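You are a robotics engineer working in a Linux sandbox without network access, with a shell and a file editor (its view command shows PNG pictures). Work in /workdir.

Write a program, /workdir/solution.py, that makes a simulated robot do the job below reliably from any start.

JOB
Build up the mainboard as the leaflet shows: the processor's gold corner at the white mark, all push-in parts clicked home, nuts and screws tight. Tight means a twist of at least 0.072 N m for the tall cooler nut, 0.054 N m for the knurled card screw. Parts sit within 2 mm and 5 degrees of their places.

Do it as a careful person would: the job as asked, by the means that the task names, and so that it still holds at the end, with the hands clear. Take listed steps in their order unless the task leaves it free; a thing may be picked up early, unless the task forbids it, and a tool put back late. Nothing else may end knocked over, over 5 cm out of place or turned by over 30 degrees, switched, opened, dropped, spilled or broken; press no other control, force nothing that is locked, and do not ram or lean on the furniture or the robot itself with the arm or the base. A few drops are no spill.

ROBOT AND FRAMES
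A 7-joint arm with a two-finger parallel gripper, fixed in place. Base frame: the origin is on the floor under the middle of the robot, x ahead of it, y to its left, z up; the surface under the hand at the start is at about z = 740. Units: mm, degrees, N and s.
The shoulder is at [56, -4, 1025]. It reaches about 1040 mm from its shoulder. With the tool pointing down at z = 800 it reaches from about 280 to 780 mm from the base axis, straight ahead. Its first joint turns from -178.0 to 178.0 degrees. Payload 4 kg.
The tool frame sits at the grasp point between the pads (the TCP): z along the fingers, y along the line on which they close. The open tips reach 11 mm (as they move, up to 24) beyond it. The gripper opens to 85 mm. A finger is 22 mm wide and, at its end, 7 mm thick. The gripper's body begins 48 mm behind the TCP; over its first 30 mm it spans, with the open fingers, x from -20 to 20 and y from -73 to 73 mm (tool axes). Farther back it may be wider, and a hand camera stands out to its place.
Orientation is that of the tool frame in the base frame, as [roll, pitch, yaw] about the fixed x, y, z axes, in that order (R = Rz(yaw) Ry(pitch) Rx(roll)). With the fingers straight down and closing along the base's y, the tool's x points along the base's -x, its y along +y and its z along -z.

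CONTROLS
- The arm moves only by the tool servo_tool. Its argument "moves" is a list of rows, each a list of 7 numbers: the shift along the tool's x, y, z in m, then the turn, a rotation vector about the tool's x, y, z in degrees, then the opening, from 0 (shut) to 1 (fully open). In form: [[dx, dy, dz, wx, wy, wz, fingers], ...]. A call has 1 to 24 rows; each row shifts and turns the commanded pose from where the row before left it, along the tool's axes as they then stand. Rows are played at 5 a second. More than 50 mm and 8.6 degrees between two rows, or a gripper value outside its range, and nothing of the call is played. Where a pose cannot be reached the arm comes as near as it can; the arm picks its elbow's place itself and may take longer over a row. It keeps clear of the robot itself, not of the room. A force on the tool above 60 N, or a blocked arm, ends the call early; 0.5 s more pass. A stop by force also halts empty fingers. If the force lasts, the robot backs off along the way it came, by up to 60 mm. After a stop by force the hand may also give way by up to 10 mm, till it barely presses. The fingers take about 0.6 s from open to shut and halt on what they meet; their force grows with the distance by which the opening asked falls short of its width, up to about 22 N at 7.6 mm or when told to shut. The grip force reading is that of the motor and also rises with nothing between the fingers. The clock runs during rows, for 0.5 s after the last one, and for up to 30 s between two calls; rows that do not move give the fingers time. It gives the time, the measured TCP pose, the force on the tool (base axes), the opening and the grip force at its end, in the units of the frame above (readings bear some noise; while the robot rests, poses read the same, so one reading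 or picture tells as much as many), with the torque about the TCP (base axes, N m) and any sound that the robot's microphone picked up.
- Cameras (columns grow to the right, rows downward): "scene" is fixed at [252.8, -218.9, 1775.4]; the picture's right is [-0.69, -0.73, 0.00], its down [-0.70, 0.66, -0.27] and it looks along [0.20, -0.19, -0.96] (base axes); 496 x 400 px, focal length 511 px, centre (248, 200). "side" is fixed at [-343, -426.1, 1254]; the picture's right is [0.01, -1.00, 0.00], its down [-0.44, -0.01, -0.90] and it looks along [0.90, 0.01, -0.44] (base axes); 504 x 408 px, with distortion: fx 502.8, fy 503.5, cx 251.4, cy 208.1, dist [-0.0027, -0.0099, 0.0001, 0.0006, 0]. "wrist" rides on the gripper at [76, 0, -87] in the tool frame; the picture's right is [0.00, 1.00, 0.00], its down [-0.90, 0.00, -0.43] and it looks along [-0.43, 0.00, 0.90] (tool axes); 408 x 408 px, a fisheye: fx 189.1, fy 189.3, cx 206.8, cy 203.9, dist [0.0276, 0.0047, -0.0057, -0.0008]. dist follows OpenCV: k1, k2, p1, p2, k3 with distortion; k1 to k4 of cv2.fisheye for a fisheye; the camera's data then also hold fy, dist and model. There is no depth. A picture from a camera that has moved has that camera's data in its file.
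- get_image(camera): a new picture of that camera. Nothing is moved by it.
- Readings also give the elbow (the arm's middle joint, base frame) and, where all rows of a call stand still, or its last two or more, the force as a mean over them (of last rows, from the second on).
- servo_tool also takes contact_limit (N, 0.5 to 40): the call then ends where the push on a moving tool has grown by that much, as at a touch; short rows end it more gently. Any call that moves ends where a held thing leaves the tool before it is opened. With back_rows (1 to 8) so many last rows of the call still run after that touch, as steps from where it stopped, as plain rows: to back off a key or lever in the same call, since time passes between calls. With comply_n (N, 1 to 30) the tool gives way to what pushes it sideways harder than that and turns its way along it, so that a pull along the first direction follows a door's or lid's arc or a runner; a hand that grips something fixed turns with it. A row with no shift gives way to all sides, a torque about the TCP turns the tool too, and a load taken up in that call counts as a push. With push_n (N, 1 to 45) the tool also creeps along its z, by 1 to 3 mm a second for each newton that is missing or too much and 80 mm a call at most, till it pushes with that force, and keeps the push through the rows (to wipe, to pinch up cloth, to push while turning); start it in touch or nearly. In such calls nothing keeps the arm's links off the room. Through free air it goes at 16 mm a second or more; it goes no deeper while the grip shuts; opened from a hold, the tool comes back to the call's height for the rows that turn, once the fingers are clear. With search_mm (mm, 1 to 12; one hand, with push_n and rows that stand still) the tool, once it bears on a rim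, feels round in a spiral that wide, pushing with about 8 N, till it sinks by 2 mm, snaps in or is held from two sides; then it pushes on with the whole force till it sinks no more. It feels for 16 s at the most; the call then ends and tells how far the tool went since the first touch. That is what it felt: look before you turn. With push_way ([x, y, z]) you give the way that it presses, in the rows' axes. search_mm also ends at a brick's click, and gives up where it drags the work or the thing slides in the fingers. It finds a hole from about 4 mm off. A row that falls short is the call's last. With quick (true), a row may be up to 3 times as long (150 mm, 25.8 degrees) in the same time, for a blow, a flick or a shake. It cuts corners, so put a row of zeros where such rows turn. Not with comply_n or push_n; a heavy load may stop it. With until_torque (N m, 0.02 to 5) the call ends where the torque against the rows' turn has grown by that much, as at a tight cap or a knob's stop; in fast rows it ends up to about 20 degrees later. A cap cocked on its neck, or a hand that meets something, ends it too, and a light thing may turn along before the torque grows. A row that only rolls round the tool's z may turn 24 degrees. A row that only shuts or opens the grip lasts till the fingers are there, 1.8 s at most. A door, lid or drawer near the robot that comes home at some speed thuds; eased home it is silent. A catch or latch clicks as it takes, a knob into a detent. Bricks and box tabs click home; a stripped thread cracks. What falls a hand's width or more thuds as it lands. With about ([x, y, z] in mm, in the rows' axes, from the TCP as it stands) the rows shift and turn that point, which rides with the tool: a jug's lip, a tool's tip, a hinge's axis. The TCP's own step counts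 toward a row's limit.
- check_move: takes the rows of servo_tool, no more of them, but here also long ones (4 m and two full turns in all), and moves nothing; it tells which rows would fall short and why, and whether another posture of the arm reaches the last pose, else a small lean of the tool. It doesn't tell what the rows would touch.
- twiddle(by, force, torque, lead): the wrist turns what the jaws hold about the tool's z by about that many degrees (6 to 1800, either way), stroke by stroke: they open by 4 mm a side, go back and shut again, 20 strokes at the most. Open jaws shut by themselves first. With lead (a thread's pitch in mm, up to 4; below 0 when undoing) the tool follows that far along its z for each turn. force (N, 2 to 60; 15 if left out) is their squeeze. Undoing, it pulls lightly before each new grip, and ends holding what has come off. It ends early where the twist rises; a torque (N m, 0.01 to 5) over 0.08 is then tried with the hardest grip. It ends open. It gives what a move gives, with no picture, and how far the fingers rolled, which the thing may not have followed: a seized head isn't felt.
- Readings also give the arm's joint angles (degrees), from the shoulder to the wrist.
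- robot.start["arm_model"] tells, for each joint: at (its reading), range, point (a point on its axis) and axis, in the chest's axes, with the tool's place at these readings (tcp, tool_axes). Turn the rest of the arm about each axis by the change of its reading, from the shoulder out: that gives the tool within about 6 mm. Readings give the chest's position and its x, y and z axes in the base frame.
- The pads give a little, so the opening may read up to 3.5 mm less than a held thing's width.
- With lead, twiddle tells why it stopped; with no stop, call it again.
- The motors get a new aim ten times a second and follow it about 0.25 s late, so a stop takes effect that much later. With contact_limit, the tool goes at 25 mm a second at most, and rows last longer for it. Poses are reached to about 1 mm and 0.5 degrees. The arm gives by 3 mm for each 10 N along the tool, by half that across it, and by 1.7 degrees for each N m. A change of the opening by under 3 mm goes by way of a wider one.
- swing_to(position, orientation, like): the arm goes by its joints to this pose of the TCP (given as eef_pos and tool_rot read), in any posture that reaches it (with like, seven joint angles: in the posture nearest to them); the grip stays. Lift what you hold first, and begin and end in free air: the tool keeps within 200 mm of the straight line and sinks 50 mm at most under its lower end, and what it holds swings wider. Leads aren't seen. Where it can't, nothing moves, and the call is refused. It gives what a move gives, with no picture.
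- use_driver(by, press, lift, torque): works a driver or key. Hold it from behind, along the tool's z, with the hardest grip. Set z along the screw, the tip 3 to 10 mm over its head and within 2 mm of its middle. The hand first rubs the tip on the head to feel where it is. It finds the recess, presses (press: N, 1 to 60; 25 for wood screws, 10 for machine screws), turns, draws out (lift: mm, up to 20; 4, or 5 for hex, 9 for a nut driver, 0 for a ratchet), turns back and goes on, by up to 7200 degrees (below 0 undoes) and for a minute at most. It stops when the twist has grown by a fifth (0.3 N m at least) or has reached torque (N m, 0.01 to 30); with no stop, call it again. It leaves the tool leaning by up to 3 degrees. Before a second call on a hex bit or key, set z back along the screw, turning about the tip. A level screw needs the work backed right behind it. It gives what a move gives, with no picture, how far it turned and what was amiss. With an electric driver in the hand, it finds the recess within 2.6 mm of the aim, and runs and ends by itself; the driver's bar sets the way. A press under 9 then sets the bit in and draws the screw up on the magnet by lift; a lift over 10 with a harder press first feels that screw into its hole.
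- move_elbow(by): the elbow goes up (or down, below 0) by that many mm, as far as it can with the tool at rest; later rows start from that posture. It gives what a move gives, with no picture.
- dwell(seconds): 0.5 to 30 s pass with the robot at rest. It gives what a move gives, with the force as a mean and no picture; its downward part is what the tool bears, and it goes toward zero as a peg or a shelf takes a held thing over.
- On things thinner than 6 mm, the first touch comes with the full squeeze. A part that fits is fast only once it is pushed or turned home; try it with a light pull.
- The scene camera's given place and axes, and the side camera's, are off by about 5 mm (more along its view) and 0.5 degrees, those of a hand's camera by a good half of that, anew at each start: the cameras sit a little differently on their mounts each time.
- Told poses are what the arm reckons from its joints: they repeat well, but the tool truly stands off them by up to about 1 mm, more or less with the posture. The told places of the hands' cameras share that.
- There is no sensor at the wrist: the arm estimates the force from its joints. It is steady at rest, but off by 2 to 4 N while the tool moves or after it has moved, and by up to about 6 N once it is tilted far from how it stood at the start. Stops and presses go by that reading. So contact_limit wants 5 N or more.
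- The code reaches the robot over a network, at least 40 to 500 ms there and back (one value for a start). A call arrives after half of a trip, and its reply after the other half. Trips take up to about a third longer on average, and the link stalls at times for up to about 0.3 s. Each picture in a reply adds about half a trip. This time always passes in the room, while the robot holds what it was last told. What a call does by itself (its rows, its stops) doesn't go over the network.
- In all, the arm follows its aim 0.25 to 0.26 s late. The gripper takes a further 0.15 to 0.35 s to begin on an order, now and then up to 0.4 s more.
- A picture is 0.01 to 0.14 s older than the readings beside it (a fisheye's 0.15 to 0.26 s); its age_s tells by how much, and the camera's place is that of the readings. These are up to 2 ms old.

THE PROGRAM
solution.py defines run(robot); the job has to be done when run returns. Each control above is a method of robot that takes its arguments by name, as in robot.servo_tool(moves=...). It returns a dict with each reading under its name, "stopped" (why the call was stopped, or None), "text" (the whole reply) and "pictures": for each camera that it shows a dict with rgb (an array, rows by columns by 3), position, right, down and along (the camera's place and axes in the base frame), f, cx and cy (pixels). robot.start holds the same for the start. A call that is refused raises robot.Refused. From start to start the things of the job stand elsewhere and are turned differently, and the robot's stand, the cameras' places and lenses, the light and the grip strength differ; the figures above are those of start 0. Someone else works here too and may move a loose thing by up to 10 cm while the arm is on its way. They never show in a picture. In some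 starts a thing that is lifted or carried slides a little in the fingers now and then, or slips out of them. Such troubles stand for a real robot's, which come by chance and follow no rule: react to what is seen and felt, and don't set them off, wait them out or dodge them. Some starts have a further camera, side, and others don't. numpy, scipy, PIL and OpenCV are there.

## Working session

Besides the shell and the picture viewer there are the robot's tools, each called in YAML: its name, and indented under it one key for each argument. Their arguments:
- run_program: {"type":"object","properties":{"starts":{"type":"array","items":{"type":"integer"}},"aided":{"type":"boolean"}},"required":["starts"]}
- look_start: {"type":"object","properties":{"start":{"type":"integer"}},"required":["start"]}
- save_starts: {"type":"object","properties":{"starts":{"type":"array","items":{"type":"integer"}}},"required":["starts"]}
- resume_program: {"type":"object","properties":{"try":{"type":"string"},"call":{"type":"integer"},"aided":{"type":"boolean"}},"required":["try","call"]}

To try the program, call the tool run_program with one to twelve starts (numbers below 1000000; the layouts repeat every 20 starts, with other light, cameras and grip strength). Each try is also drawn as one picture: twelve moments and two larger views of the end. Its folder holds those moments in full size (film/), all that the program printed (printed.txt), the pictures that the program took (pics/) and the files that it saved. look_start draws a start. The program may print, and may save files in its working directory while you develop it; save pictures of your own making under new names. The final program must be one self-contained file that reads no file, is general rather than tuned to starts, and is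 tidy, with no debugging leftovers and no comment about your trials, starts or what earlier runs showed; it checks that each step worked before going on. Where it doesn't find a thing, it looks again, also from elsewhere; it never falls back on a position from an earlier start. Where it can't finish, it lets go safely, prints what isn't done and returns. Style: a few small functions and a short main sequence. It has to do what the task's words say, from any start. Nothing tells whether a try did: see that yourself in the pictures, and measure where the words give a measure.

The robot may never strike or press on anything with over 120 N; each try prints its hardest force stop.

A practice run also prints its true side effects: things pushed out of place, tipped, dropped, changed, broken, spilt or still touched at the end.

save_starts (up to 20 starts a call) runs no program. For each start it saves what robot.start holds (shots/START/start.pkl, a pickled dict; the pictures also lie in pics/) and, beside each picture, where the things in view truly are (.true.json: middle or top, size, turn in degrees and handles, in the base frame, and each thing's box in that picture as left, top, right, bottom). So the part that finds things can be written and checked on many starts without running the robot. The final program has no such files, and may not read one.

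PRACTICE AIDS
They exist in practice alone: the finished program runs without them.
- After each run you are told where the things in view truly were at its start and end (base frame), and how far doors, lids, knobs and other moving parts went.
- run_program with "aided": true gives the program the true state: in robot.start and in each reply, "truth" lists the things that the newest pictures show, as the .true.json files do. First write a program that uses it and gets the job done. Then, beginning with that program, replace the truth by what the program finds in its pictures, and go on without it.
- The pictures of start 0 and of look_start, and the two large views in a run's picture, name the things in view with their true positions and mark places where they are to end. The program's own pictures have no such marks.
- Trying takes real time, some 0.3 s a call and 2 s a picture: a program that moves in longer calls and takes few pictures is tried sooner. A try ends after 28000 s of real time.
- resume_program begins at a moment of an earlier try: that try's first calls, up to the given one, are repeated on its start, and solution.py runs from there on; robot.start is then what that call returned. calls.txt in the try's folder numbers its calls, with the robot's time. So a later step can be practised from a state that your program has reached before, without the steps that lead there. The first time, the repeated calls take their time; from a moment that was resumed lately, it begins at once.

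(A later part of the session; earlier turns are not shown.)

```bash
cd /workdir; ls; ls src w; wc -l src/*.py w/*.py
```

```text
pics
runs
shots
solution.py
src
start0
w
src:
a_geometry.py
b_shapes.py
c_vision.py
d_arm.py
e_world.py

w:
ba.py
build.py
cam.py
cards0.pkl
dev_survey.py
leaf.py
leaf0.png
leaf1.png
leaf2.png
lib.py
lst.py
m1.py
m2.py
m3.py
m4.py
m5.py
m6.py
m7.py
mos.py
mv.py
s0.py
sheet.py
sheet_scene_0.png
sheet_scene_12.png
sheet_scene_18.png
sheet_scene_6.png
sheet_side_0.png
sheet_side_12.png
sheet_side_18.png
sheet_side_6.png
sheet_wrist_0.png
sheet_wrist_12.png
sheet_wrist_18.png
sheet_wrist_6.png
t.png
t1.py
t2.png
truth.py
  206 src/a_geometry.py
  127 src/b_shapes.py
  240 src/c_vision.py
   98 src/d_arm.py
  106 src/e_world.py
   56 w/ba.py
    4 w/build.py
   38 w/cam.py
   23 w/dev_survey.py
   11 w/leaf.py
   61 w/lib.py
    4 w/lst.py
    7 w/m1.py
   12 w/m2.py
   16 w/m3.py
   17 w/m4.py
    9 w/m5.py
   20 w/m6.py
   15 w/m7.py
   48 w/mos.py
   13 w/mv.py
   12 w/s0.py
   13 w/sheet.py
   17 w/t1.py
   15 w/truth.py
 1188 total
```

```bash
cd /workdir; cat src/a_geometry.py src/b_shapes.py
```

```text
"""Builds up the mainboard in the leaflet's order.

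Every thing is described by a few boxes and rods. These shapes are found in the hand camera's pictures by colour,
fitted to the edges there, and used again to choose grasps that touch nothing else. Lengths are in mm, angles in
degrees, and a pose is a 4 x 4 matrix in the base frame.
"""
import itertools
from dataclasses import dataclass, field
from functools import lru_cache

import cv2
import numpy as np
from scipy.spatial.transform import Rotation

X, Y, Z = np.eye(3)
inv, norm = np.linalg.inv, np.linalg.norm
rng = np.random.default_rng(1)


class Trouble(Exception):
    """A step did not work out."""


# ---------------------------------------------------------------- geometry

def pose(at=(0, 0, 0), turn=(0, 0, 0)):
    """A pose from a place and a rotation vector."""
    result = np.eye(4)
    result[:3, :3] = cv2.Rodrigues(np.radians(np.asarray(turn, float)))[0]
    result[:3, 3] = at
    return result


def spin(axis, angle):
    return pose(turn=np.asarray(axis) * angle)


def turn_of(frame):
    return Rotation.from_matrix(frame[:3, :3]).as_rotvec(degrees=True)


def yaw_of(frame):
    return np.degrees(np.arctan2(frame[1, 0], frame[0, 0]))


def carry(frame, points):
    return np.asarray(points) @ frame[:3, :3].T + frame[:3, 3]


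def nudged(frame, shift, turn):
    """The pose shifted, and turned about its own origin, in base axes."""
    result = pose(turn=turn) @ frame
    result[:3, 3] = frame[:3, 3] + shift
    return result


def between(start, end, count):
    """Poses along the straight way from one to the other."""
    turn = turn_of(end @ inv(start))
    return [nudged(start, (end - start)[:3, 3] * share, turn * share) for share in np.linspace(0, 1, count)]


def unit(vectors):
    return vectors / (norm(vectors, axis=-1, keepdims=True) + 1e-12)


def box(paint, x0, x1, y0, y1, z0, z1):
    return paint, False, (min(x0, x1), min(y0, y1), z0), (max(x0, x1), max(y0, y1), z1)


def slab(paint, x, y, length, width, z0, z1):
    return box(paint, x - length / 2, x + length / 2, y - width / 2, y + width / 2, z0, z1)


def rod(paint, x, y, diameter, z0, z1):
    return paint, True, *slab(paint, x, y, diameter, diameter, z0, z1)[2:]


class Shape:
    """Boxes and upright rods, each with its paint."""

    def __init__(self, *solids, step=1.5):
        paints, rods, low, high = zip(*solids)
        self.paint = np.array([list(PAINTS).index(name) for name in paints])
        self.rod, self.low, self.high, self.step = np.array(rods), np.array(low, float), np.array(high, float), step
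        self.middle, self.half = (self.low + self.high) / 2, (self.high - self.low) / 2
        self.centre = (self.low.min(0) + self.high.max(0)) / 2
        self.radius = norm(self.high.max(0) - self.centre)
        angles = np.linspace(0, 2 * np.pi, 12, endpoint=False)
        ring = [(np.cos(a), np.sin(a), z) for a in angles for z in (-1, 1)]
        cube = list(itertools.product((-1, 1), repeat=3))
        self.corners = [m + h * (ring if r else cube) for m, h, r in zip(self.middle, self.half, self.rod)]
        self.hull = np.vstack(self.corners)

    def depth(self, points):
        """How deep each point lies in each solid; below zero it is outside."""
        offset = points[:, None] - self.middle
        gap = self.half - abs(offset)
        radial = self.half[:, 0] - np.hypot(offset[..., 0], offset[..., 1])
        return np.minimum(gap[..., 2], np.where(self.rod, radial, gap[..., :2].min(-1)))

    def cast(self, eye, rays):
        """For each ray from the eye, the distance to the first solid and that solid's number."""
        rays = np.where(abs(rays) < 1e-7, 1e-7, rays).astype(np.float32)
        near, far = [], []
        for k in range(3):
            a, b = (np.outer(1 / rays[:, k], (side[:, k] - eye[k]).astype(np.float32)) for side in (self.low, self.high))
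            near.append(np.minimum(a, b))
            far.append(np.maximum(a, b))
        enter, leave = np.maximum(near[0], near[1]), np.minimum(far[0], far[1])
        if self.rod.any():
            offset, flat = self.middle[self.rod, :2] - eye[:2], (rays[:, :2] ** 2).sum(1)[:, None]
            along = rays[:, :2] @ offset.T / flat
            chord = along ** 2 - ((offset ** 2).sum(1) - self.half[self.rod, 0] ** 2) / flat
            chord = np.sign(chord) * np.sqrt(abs(chord))
            enter[:, self.rod], leave[:, self.rod] = along - chord, along + chord
        enter, leave = np.maximum(enter, near[2]), np.minimum(leave, far[2])
        enter[(enter > leave) | (enter < 0)] = np.inf
        return enter.min(1), enter.argmin(1)

    def spaced(self, half):
        count = max(1, round(2 * half / self.step))
        return ((np.arange(count) + 0.5) / count * 2 - 1) * half

    @lru_cache
    def rims(self):
        """Rows of point, tangent and solid's number along all edges that are not buried."""
        rows = []
        for n, (middle, half) in enumerate(zip(self.middle, self.half)):
            if self.rod[n]:
                for a, z in itertools.product(self.spaced(np.pi * half[0]) / half[0], (-1, 1)):
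                    rows.append([*(middle + half * (np.cos(a), np.sin(a), z)), -np.sin(a), np.cos(a), 0, n])
                continue
            for k, a, b in itertools.product(range(3), (-1, 1), (-1, 1)):
                corner, tangent = middle + half * np.roll((0, a, b), k), np.eye(3)[k]
                rows += [[*(corner + s * tangent), *tangent, n] for s in self.spaced(half[k]) if half[k] > 0.7]
        rows = np.array(rows)
        return rows[self.depth(rows[:, :3]).max(1) < 0.01]

    def edges(self, eye):
        """The rims, and the rods' outlines as seen from the eye."""
        rows = [self.rims()]
        for n in np.flatnonzero(self.rod & (self.half[:, 2] > 0.7)):
            offset, radius = eye - self.middle[n], self.half[n, 0]
            opening = np.arccos(min(1, radius / (norm(offset[:2]) + 1e-9)))
            for a in np.arctan2(offset[1], offset[0]) + np.array([-opening, opening]):
                rows.append([[*(self.middle[n] + (radius * np.cos(a), radius * np.sin(a), z)), *Z, n]
                             for z in self.spaced(self.half[n, 2])])
        return np.vstack(rows)

    @lru_cache
    def skin(self):
        """Points spread evenly over the open surface, their normals, their paints and the surface's area."""
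        faces = self.half.prod(1, keepdims=True) / self.half * 8
        face = rng.choice(faces.size, 3000, p=faces.ravel() / faces.sum())
        solid, axis = face // 3, np.eye(3)[face % 3]
        normal = axis * rng.choice((-1, 1), (len(face), 1))
        spot = rng.uniform(-1, 1, normal.shape) * (1 - axis) + normal
        mantle = self.rod[solid] & (axis[:, 2] == 0)
        spot[mantle, :2] = normal[mantle, :2] = unit(spot[mantle, :2])
        points = self.middle[solid] + spot * self.half[solid]
        bare = self.depth(points + 0.02 * normal).max(1) < 0
        bare &= ~self.rod[solid] | (norm(spot[:, :2], axis=1) < 1.001)
        return points[bare], normal[bare], self.paint[solid][bare], faces.sum() * bare.mean()


@dataclass(eq=False)
class Thing:
    """A shape somewhere; its pose is None while its place is not known."""
    name: str
    shape: Shape
    pose: np.ndarray = None

    def centre(self):
        return carry(self.pose, self.shape.centre)

    def at(self, frame):
        return Thing(self.name, self.shape, frame)


def gap(one, other):
    """How far apart two things are at least, taking rods for boxes; below zero they overlap."""
    apart = norm(one.centre() - other.centre()) - one.shape.radius - other.shape.radius
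    if apart > 20:
        return apart
    a, b = one.pose[:3, :3], other.pose[:3, :3]
    axes = np.vstack([a.T, b.T, np.cross(a.T[:, None], b.T).reshape(9, 3)])
    axes = unit(axes[norm(axes, axis=1) > 0.01]).T
    middles = [carry(thing.pose, thing.shape.middle) @ axes for thing in (one, other)]
    spans = [thing.shape.half @ abs(thing.pose[:3, :3].T @ axes) for thing in (one, other)]
    return (abs(middles[0][:, None] - middles[1]) - spans[0][:, None] - spans[1]).max(2).min()


def cast(things, eye, rays):
    """For each ray the distance to what it meets first, and that solid's paint (-1 for nothing)."""
    distance, paint = np.full(len(rays), np.inf), np.full(len(rays), -1)
    for thing in things:
        offset = thing.centre() - eye
        near = np.flatnonzero(offset @ offset - np.maximum(rays @ offset, 0) ** 2 < thing.shape.radius ** 2)
        if len(near):
            reach, solid = thing.shape.cast(carry(inv(thing.pose), eye), rays[near] @ thing.pose[:3, :3])
            first = reach < distance[near]
            distance[near[first]], paint[near[first]] = reach[first], thing.shape.paint[solid[first]]
    return distance, paint


# ---------------------------------------------------------------- what the things look like

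# Each paint under white light: in shadow, as it mostly looks, at its brightest, and its scatter.
PAINTS = {
    'any': ((0, 0, 0), (110, 105, 95), (330, 330, 330), 30),
    'grey': ((0, 0, 0), (110, 108, 108), (300, 300, 300), 6),
    'wood': ((90, 68, 48), (145, 113, 82), (195, 158, 118), 4),
    'white': ((75, 72, 66), (200, 198, 196), (260, 260, 260), 4),
    'metal': ((65, 63, 66), (165, 166, 177), (255, 260, 270), 5),
    'chrome': ((30, 34, 26), (97, 81, 64), (170, 170, 175), 12),
    'fins': ((20, 17, 15), (100, 95, 92), (210, 214, 228), 7),
    'black': ((5, 4, 3), (41, 40, 42), (80, 80, 86), 4),
    'board': ((32, 50, 40), (54, 86, 69), (80, 118, 96), 4),
    'green': ((27, 52, 34), (59, 108, 77), (88, 148, 108), 5),
    'blue': ((4, 15, 42), (41, 61, 119), (95, 125, 198), 6),
    'red': ((43, 6, 2), (105, 30, 28), (165, 56, 54), 7),
    'gold': ((90, 70, 10), (195, 158, 59), (250, 262, 190), 11),
    'brass': ((52, 25, 0), (120, 82, 27), (235, 218, 145), 8),
    'cream': ((55, 50, 40), (122, 114, 96), (205, 203, 190), 7),
}
PCB = 10.6
SOCKET, STUDS, SCREW_HOLES = (52, 28), ((-4, 28), (108, 28)), ((-115.5, 138), (-54.7, 138))


def corners(paint, x, y, length, width, arms, wall, z0, z1):
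    """Four angle pieces round a seat."""
    solids = []
    for a, b in itertools.product((-1, 1), repeat=2):
        u, v = x + a * length / 2, y + b * width / 2
        solids += [box(paint, u, u + a * wall, v + b * wall, v - b * arms[1], z0, z1),
                   box(paint, u, u - a * arms[0], v, v + b * wall, z0, z1)]
    return solids


def slot(paint, x, y, length, width, gap, z0, z1):
    """Two walls with a gap that runs along the longer side."""
    if length > width:
        return [box(paint, x - length / 2, x + length / 2, y + s * gap / 2, y + s * width / 2, z0, z1) for s in (-1, 1)]
    return [box(paint, x + s * gap / 2, x + s * length / 2, y - width / 2, y + width / 2, z0, z1) for s in (-1, 1)]


TABLE = Shape(box('wood', 0, 1200, 0, 700, -25, 0), step=10)
LEAFLET = Shape(box('white', -210, 210, 0, 2, 0, 300), step=6)
BOARD = Shape(
    slab('board', 0, 0, 244, 244, 9, PCB), slab('metal', 0, 0, 234, 234, 3, 9),
    box('metal', -137.2, 137.2, -133.5, 149.2, 0, 3),
    box('metal', -133, -126, 131, 145, 3, 77), box('metal', -41, -34, 131, 145, 3, 77),
    box('metal', -133, -34, 129.5, 147, 77, 83.5), *[rod('black', x, y, 4, 83.5, 83.6) for x, y in SCREW_HOLES],
    box('metal', -5.5, 8, 104, 123.5, PCB, 37), box('blue', 14.5, 44, 104, 123.5, PCB, 22.5),
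    box('metal', 51, 65, 104, 123.5, PCB, 24.5), box('metal', 70.5, 92.5, 104, 123.5, PCB, 38.5),
    box('green', 100, 114, 104, 123.5, PCB, 44),
    slab('black', -108.6, 67.5, 7.5, 26, PCB, 21.6), slab('black', -47.8, 37.5, 7.5, 90, PCB, 21.6),
    slab('white', -88.4, 37.4, 8.5, 85, PCB, 21.6), slab('white', -68.1, 37.4, 8.5, 85, PCB, 21.6),
    slab('black', -92, -21, 16, 14, PCB, 12), slab('black', -76, -62, 26.5, 26.5, PCB, 12.6),
    *corners('white', -76, -62, 35.6, 35.6, (7, 7), 2.6, PCB, 17),
    slab('black', *SOCKET, 38, 38, PCB, 15), slab('gold', *SOCKET, 32.5, 32.5, 15, 15.2),
    *corners('black', *SOCKET, 38.2, 38.2, (8, 8), 3, PCB, 18),
    slab('black', 52, 80, 68, 12, PCB, 12.6), *corners('white', 52, 80, 70.6, 14.6, (11, 7.3), 2.6, PCB, 16),
    *[rod('gold', x, y, 9.4, PCB, 22) for x, y in STUDS], *[rod('metal', x, y, 4, 22, 34) for x, y in STUDS],
    *[slab('black', 45, y, 140, 7.4, PCB, 17) for y in (-32, -52, -72)],
    *[slab('blue', 45, y, 128, 7.4, PCB, 18.5) for y in (-42, -62, -82)],
    *[slab('white', x, y, 6, 7.4, PCB, 25) for y in (-42, -62, -82) for x in (-22, 112)],
    rod('black', -98, -104, 15, PCB, 15), rod('metal', -98, -104, 6, 15, 15.2),
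    slab('black', -109.5, -104, 2.5, 16, PCB, 18), slab('black', -86.5, -104, 2.5, 16, PCB, 18),
    rod('white', -48, -104, 17.7, PCB, 17.5), slab('cream', 66, -111, 52, 9, PCB, 25),
    slab('red', -8, -112, 14, 5, PCB, 18), slab('red', 12, -112, 14, 5, PCB, 18),
    *[rod('chrome', x, y, 6, PCB, 17.7) for x, y in [(16 + 13 * n, 64) for n in range(7)] + [
        (-14, 70), (-14, 58), (-20, -8), (-30, -20), (112, -6), (-114, -34), (-114, -46)]],
    step=3)
TRAY = Shape(slab('white', 0, 0, 160, 135, 0, 13.5), slab('white', 45, 37.5, 26, 26, 13.5, 21), rod('white', -35, 45, 12, 13.5, 21),
             *[rod('black', x, 3.5, 4, 13.5, 13.6) for x in (-55, -10)],
             *[rod('black', x, -40.5, 10.5, 13.5, 13.6) for x in (-55, -10)], step=3)
RACK = Shape(slab('white', 0, 0, 160, 96, 0, 8),
             *[slab('white', x, y, 29, 10, 8, 15) for x in (-55, 55) for y in (-32, 0, 32)], step=3)
POSTS = ((-20, 59.7), (-20, -13), (30, 59.7), (30, -73))
STAND = Shape(slab('white', 0, 0, 104, 184, 0, 8), *[slab('white', x, y, 12.2, 8, 8, 20) for x, y in POSTS],
              *[slab('white', x + s * 3.6, y, 5, 8, 20, 31.5) for x, y in POSTS for s in (-1, 1)], step=2)

PROCESSOR = Shape(slab('green', 0, 0, 37.5, 37.5, 0, 1.6), slab('metal', 0, 0, 30, 30, 1.6, 4.8),
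                  slab('gold', -11.7, -11.7, 5.5, 5.5, 4.8, 4.9))
CELL = Shape(rod('metal', 0, 0, 20, 0, 3.2), step=1)
BEEPER = Shape(rod('black', 0, 0, 12, 0, 14.5), rod('metal', 0, 0, 2.5, 14.5, 14.7), step=1)
REGULATOR_SINK = Shape(slab('blue', 0, 0, 70, 14, 0, 22))
CHIPSET_SINK = Shape(slab('brass', 0, 0, 35, 35, 0, 16.5))
MEMORY = Shape(slab('green', 0, 0, 133, 1.4, 3, 30), slab('gold', 0, 0, 133, 1.4, 0, 3),
               *[slab('black', x, 0, 11, 3.6, 11, 24) for x in np.linspace(-54.6, 54.6, 8)],
               box('white', 22, 58, -2, -1.8, 13, 23))
PROCESSOR_SINK = Shape(slab('fins', 0, 0, 76, 52, 0, 30), slab('metal', 0, 0, 132, 15.4, 3, 4.8),
                       *[rod('black', x, 0, 5, 4.8, 4.9) for x in (-56, 56)],
                       *corners('black', 0, 0, 50.8, 50.8, (9, 9), 2.1, 30, 34))
NUT = Shape(rod('chrome', 0, 0, 10, 0, 26), rod('chrome', 0, 0, 15.7, 26, 37.8), rod('metal', 0, 0, 15.7, 37.8, 37.9), step=1)
FAN = Shape(slab('black', 0, 0, 49.4, 49.4, 0, 14), rod('white', 0, 0, 15.2, 14, 14.1),
            *[rod('metal', x, y, 6, 14, 15) for x in (-20, 20) for y in (-20, 20)])
SCREW = Shape(rod('black', 0, 0, 3.3, 0, 7), rod('black', 0, 0, 8.3, 7, 10), rod('black', 0, 0, 12.8, 10, 22), step=1)
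BRACKET = (box('chrome', 0, 1, -3, 15, 9.5, 73.5), box('metal', 1, 19.3, -3, 15, 72.5, 73.5),
           rod('wood', 11, 6, 5.8, 73.5, 73.55))
NETWORK_CARD = Shape(box('green', -87.5, 0, -0.8, 0.8, 10, 64.5), box('gold', -69, -49, -0.8, 0.8, 0, 5.2),
                     box('green', -69, -49, -0.8, 0.8, 5.2, 10), *BRACKET, box('metal', -20, 0, 0.8, 13, 29.3, 45.4),
                     box('black', -44, -34, 0.8, 6.5, 28, 47.5), box('black', -66, -50, 0.8, 2, 28, 44.7), step=2)
GRAPHICS_CARD = Shape(box('red', -147.5, 0, -0.8, 0.8, 10, 64.5), box('gold', -131.5, -46.5, -0.8, 0.8, 0, 5.2),
                      box('red', -131.5, -46.5, -0.8, 0.8, 5.2, 10), *BRACKET,
                      box('black', -147.3, -81.7, 0.8, 12, 14, 63), box('blue', -14, 0, 0.8, 11.5, 24.7, 54), step=2)


PADS = Shape(*[box('black', -10.8, 10.8, s * 42.6, s * 49.7, -26.4, 10.8) for s in (-1, 1)], step=1)


def tip(width):
    """How far the finger tips reach beyond the TCP at an opening."""
    return np.sqrt(57.5 ** 2 - (width / 2 - 5.7) ** 2) - 33


@lru_cache
def hand(width):
    """The gripper at an opening, with its camera and the wrist."""
    end, half = tip(width), width / 2
    solids = [box('black', -38, 38, -42, 42, -138, -64), box('black', 55, 100, -22, 22, -135, -88),
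              box('white', -48, 100, -48, 48, -185, -135), box('white', -52, 52, -52, 52, -350, -185)]
    for s in (-1, 1):
        solids += [box('black', -11, 11, s * half, s * (half + 7.5), end - 37.5, end),
                   box('black', -8, 8, s * (half + 7.5), s * (half + 14), end - 38, end - 9),
                   box('black', -14, 14, s * (half + 1), s * (half + 32), end - 58, end - 38),
                   box('black', -20, 20, s * (half / 2 + 2), s * (half + 14), -64, end - 52),
                   box('black', -14, 14, s * half, s * (63 + half / 4), -96, end - 58)]
    return Shape(*solids)
```

```bash
cd /workdir; cat src/c_vision.py
```

```text
# ---------------------------------------------------------------- pictures

@lru_cache
def paint_odds():
    """For each colour code and paint, the log odds that this paint shows that colour, against just anything."""
    colours, table = np.indices((64, 64, 64), np.float32).reshape(3, -1).T * 4 + 2, []
    for dark, usual, bright, scatter in PAINTS.values():
        offset, density = colours - np.float32(usual), 0
        for way in np.float32([dark, bright]) - np.float32(usual):
            along = np.maximum(offset @ way / (way @ way), 0)
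            aside = ((offset - along[:, None] * way) ** 2).sum(1) / scatter ** 2
            density = np.maximum(density, 1 / (1 + 1.5 * along ** 2) ** 3 / (1 + aside / 4) ** 3 * (along > 0))
        table.append((density + 1e-12) / density.sum())
    table[0] = (2 * table[0] + table[1] + np.mean(table, axis=0)) / 4
    return np.log(0.1 + 0.9 * np.array(table).T / table[0][:, None]).astype(np.float32)


def colour_code(colours):
    return (colours.clip(0, 255).astype(np.int32) // 4) @ np.int32([4096, 64, 1])


def sample(image, pixels):
    pixels = pixels.astype(np.float32)
    return cv2.remap(image, pixels[..., 0], pixels[..., 1], cv2.INTER_CUBIC, borderMode=cv2.BORDER_REPLICATE)


class View:
    """A picture of the hand camera, with the camera's pose and the hand as it then stood."""

    def __init__(self, picture, hand, mount, gain):
        self.lens, self.hand, self.layers = picture, hand, {}
        self.told = pose(picture['position'])
        left, _, right = np.linalg.svd(np.array([picture['right'], picture['down'], picture['along']]).T)
        self.told[:3, :3] = left @ right
        self.focal, self.middle = np.float32([picture['f'], picture['fy']]), np.float32([picture['cx'], picture['cy']])
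        self.correct(mount, gain)

    def correct(self, mount, gain):
        """Applies what is known about the camera's true place and about the light."""
        self.pose = self.told @ mount
        self.eye, self.layers, self.image = self.pose[:3, 3], {}, self.lens['rgb'] * np.float32(gain)
        self.image[self.lens['rgb'].min(2) > 235] = 240
        self.code = colour_code(self.image).ravel()

    def bend(self, angle):
        k, square = self.lens['dist'], np.minimum(angle * angle, 1.7)
        return 1 + square * (k[0] + square * (k[1] + square * (k[2] + square * k[3])))

    def pixels(self, local):
        across = np.sqrt(local[..., 0] ** 2 + local[..., 1] ** 2) + 1e-6
        angle = np.arctan2(across, local[..., 2])
        return local[..., :2] * (angle * self.bend(angle) / across)[..., None] * self.focal + self.middle

    def project(self, points):
        return self.pixels((points - self.eye) @ self.pose[:3, :3])

    def shows(self, pixels):
        size = self.image.shape[1]
        return ((pixels > 3) & (pixels < (size - 4, 0.76 * size))).all(-1) & (norm(pixels - self.middle, axis=-1) < 0.5 * size)

    def index(self, pixels):
        size = self.image.shape[1]
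        pixels = (pixels + 0.5).astype(np.int32).clip(0, size - 1)
        return pixels[..., 1] * size + pixels[..., 0]

    def layer(self, thing):
        """The pixels that a thing covers, with their distances and paints."""
        key = thing.shape, thing.pose.tobytes()
        if key not in self.layers:
            pixels = np.indices(self.image.shape[:2])[::-1].reshape(2, -1).T
            shown = np.flatnonzero(self.shows(pixels))
            flat = (pixels[shown] - self.middle) / self.focal
            angle = norm(flat, axis=1) / self.bend(norm(flat, axis=1) / self.bend(norm(flat, axis=1)))
            rays = np.c_[unit(flat) * np.sin(angle)[:, None], np.cos(angle)] @ self.pose[:3, :3].T
            distance, paint = cast([thing], self.eye, rays)
            self.layers[key] = shown[paint >= 0], np.float32(distance[paint >= 0]), np.int8(paint[paint >= 0])
        return self.layers[key]

    def render(self, things):
        """For each pixel the distance and the paint that these things would give."""
        pixels = np.indices(self.image.shape[:2])[::-1].reshape(2, -1).T
        depth, paint = np.where(self.shows(pixels), np.float32(1e4), np.float32(0)), np.zeros(len(pixels), int)
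        for thing in [*things, self.hand]:
            where, distance, paints = self.layer(thing)
            first = distance < depth[where]
            depth[where[first]], paint[where[first]] = distance[first], paints[first] * (thing is not self.hand)
        return depth, paint

    def explained(self, things):
        """For each pixel the distance to these things, and how well they account for its colour."""
        depth, paint = self.render(things)
        row = self.image.shape[1]
        return depth, np.max([paint_odds()[self.code, np.roll(paint, s)] for s in (0, 1, -1, row, -row)], axis=0)


def white_balance(views, things):
    """The gains that give the table and the board their usual colours."""
    paint, colours = np.hstack([v.render(things)[1] for v in views]), np.vstack([v.lens['rgb'].reshape(-1, 3) for v in views])
    seen = [np.median(colours[paint == list(PAINTS).index(name)], axis=0) for name in ('wood', 'board')]
    return np.add(PAINTS['wood'][1], PAINTS['board'][1]) / np.add(*seen)


# ---------------------------------------------------------------- finding shapes by colour

class Finder:
    """Rates poses of a shape by how much better the views are explained with it than without."""

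    def __init__(self, shape, views, others):
        self.shape, self.views, self.backgrounds = shape, views, [view.explained(others) for view in views]

    def rate(self, poses, count=600):
        """The gain in log odds for each pose, and the number of pixels that it covers."""
        points, normals, paints, area = self.shape.skin()
        points, normals, paints = np.float32(points[:count]), np.float32(normals[:count]), paints[:count]
        gain, cover = np.zeros(len(poses)), np.zeros(len(poses))
        for view, (depth, background) in zip(self.views, self.backgrounds):
            local = np.float32(inv(view.pose) @ poses)
            centres = local[:, :3, :3] @ self.shape.centre + local[:, :3, 3]
            near = view.shows(view.pixels(centres)) | (norm(centres, axis=1) < 5 * self.shape.radius)
            turns, shifts = local[near, :3, :3], local[near, None, :3, 3]
            spots = points @ turns.transpose(0, 2, 1) + shifts
            facing = -(shifts @ turns)[:, 0] @ normals.T - (points * normals).sum(1)
            distance, where = np.sqrt(np.einsum('ijk,ijk->ij', spots, spots)), view.index(view.pixels(spots))
            weight = np.maximum(facing, 0) / distance ** 3 * (distance < depth[where] + 4) * view.focal.prod() * area / len(points)
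            gain[near] += (weight * (paint_odds()[view.code[where], paints] - background[where])).sum(1)
            cover[near] += weight.sum(1)
        return gain, cover

    def guesses(self, spots, stances, count=4000):
        """Poses in any of the stances and any yaw, mostly at spots where the shape's first paint is unexplained."""
        odds, seen = np.zeros(len(spots)), np.zeros(len(spots))
        for view, (depth, background) in zip(self.views, self.backgrounds):
            where = view.index(view.project(spots))
            shown = norm(spots - view.eye, axis=1) < depth[where] + 10
            odds += shown * (paint_odds()[view.code[where], self.shape.paint[0]] - background[where])
            seen += shown
        chance = np.maximum(odds / (seen + 0.5), 0) ** 3 + 1e-6
        poses = np.array(stances)[rng.integers(len(stances), size=count)]
        poses[:, :3, :3] = Rotation.from_euler('z', rng.uniform(0, 2 * np.pi, (count, 1))).as_matrix() @ poses[:, :3, :3]
        anchors = self.shape.middle[0] + self.shape.half[0] * rng.uniform(-0.8, 0.8, (count, 3))
        places = spots[rng.choice(len(spots), count, p=chance / chance.sum())] - np.einsum('nij,nj->ni', poses[:, :3, :3], anchors)
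        poses[:, :2, 3] = places[:, :2]
        return poses

    def climb(self, poses, freedom, rounds=12):
        """Keeps the best of many poses and improves each by ever smaller random moves; the best come first."""
        poses = poses[np.argsort(-self.rate(poses, 100)[0])[:64]]
        for n, scale in enumerate(np.geomspace(1, 0.08, rounds)):
            moves = rng.normal(size=(len(poses), 24, 6)) * freedom * scale * (rng.random((len(poses), 24, 6)) < 0.6)
            moves[:, 0] = 0
            tried, centres = np.repeat(poses[:, None], 24, 1), (poses[:, :3, :3] @ self.shape.centre + poses[:, :3, 3])[:, None]
            turns = Rotation.from_rotvec(moves[..., 3:].reshape(-1, 3), degrees=True).as_matrix().reshape(-1, 24, 3, 3)
            tried[..., :3, :3] = turns @ tried[..., :3, :3]
            tried[..., :3, 3] = centres + moves[..., :3] - tried[..., :3, :3] @ self.shape.centre
            gains = self.rate(tried.reshape(-1, 4, 4), 150 + 60 * n)[0].reshape(-1, 24)
            order = np.argsort(-gains.max(1))[:max(4, int(0.72 * len(poses)))]
            poses = tried[order, gains.argmax(1)[order]]
        return poses


# ---------------------------------------------------------------- fitting shapes to edges

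@dataclass
class Edges:
    """Points on a thing's edges in one view, with the edges that the picture shows across each of them."""
    points: np.ndarray
    solid: np.ndarray
    slope: np.ndarray
    offsets: np.ndarray
    strength: np.ndarray

    def match(self, moved, blur):
        """What is left to the likeliest edge after a move in pixels, and how much that counts."""
        left = self.offsets - moved[:, None]
        weight = self.strength / (1 + (left / blur) ** 2) ** 2
        best = np.arange(len(left)), weight.argmax(1)
        return left[best], weight[best]

    def slopes(self, about):
        """Pixels across the edge for each mm of shift and each degree of turn about a point."""
        return np.c_[self.slope, np.radians(np.cross(self.points - about, self.slope))]


def find_edges(view, thing, others, reach):
    """Searches the picture across the thing's visible edges, up to `reach` pixels either way."""
    rows = thing.shape.edges(carry(inv(thing.pose), view.eye))
    points, solid = carry(thing.pose, rows[:, :3]), rows[:, 6].astype(int)
    rays, scene = unit(points - view.eye), [thing, *others]
    sideways, distance = np.cross(rays, rows[:, 3:6] @ thing.pose[:3, :3].T), norm(points - view.eye, axis=1)
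    seen = view.shows(view.project(points)) & (norm(sideways, axis=1) > 0.25)
    seen[seen] = cast(scene, view.eye, rays[seen])[0] > distance[seen] - 0.4
    points, solid, rays, sideways, distance = (a[seen] for a in (points, solid, rays, unit(sideways), distance))
    (near, before), (far, after) = (cast(scene, view.eye, unit(rays + s * sideways / view.focal[0])) for s in (-0.8, 0.8))
    seen = (before != after) | (abs(np.minimum(near, 1e4) - np.minimum(far, 1e4)) > 0.04 * distance)
    points, solid, rays, sideways, paints = (a[seen] for a in (points, solid, rays, sideways, np.c_[before, after].clip(0)))
    pixels = view.project(points)
    motion = np.stack([view.project(points + 0.01 * axis) - pixels for axis in np.eye(3)], 2) / 0.01
    along = unit(np.einsum('nij,nj->ni', motion, np.cross(sideways, rays)))
    across = along[:, ::-1] * (1, -1)
    across *= np.sign(np.einsum('ni,nij,nj->n', across, motion, sideways))[:, None]
    steps = np.arange(-reach - 1.5, reach + 1.6, 0.5)
    lines = pixels[:, None] + steps[:, None] * across[:, None]
    colours = np.zeros((*lines.shape[:2], 3), np.float32)
    if len(lines):
        colours = sum(sample(view.image, lines + s * along[:, None]) for s in (-1, 0, 1)) / 3
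    rise = norm(colours[:, 3:-1] - colours[:, 1:-3], axis=2)
    left, top, right = rise[:, :-2], rise[:, 1:-1], rise[:, 2:]
    offsets = steps[3:-3] + 0.25 * (left - right) / np.minimum(left - 2 * top + right, -1e-6)
    fits = [0.3 + 0.7 / (1 + 0.6 * np.exp(-paint_odds()[colour_code(side), paint[:, None]]))
            for side, paint in zip((colours[:, :-6], colours[:, 6:]), paints.T)]
    strength = ((top >= left) & (top > right)) * top ** 2 / (top ** 2 + 10 ** 2) * fits[0] * fits[1]
    return Edges(points, solid, np.einsum('ni,nij->nj', across, motion), offsets, strength)


def solve(edges, slopes, stiffness, drift, reach):
    """The change of some unknowns that best brings the edges onto those of the picture, against a spring."""
    change, every = np.zeros(len(drift)), np.vstack(slopes)
    for blur in np.geomspace(max(reach * 0.7, 0.7), 0.7, 10):
        left, weight = (np.concatenate(a) for a in zip(*(e.match(s @ change, blur) for e, s in zip(edges, slopes))))
        weighted = every.T * weight / blur ** 2
        change += np.linalg.solve(weighted @ every + stiffness, weighted @ left - stiffness @ (drift + change))
    return change, weight


def fit(thing, views, others, slack, reaches=(5, 2.5, 1.5), axes=np.eye(3)):
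    """Moves the thing onto its edges in the views and tells how well they agree, from 0 to 1.

    `slack` is how far it is expected to be off: along and about the given axes."""
    both = np.kron(np.eye(2), axes)
    stiffness, drift = both @ np.diag(1 / np.square(slack)) @ both.T, np.zeros(6)
    for reach in reaches:
        edges, centre = [find_edges(view, thing, [*others, view.hand], reach) for view in views], thing.centre()
        if sum(len(e.points) for e in edges) < 10:
            return 0.0
        change, weight = solve(edges, [e.slopes(centre) for e in edges], stiffness, drift, reach)
        thing.pose = pose(centre + change[:3], change[3:]) @ pose(-centre) @ thing.pose
        drift += change
    return weight.mean()
```

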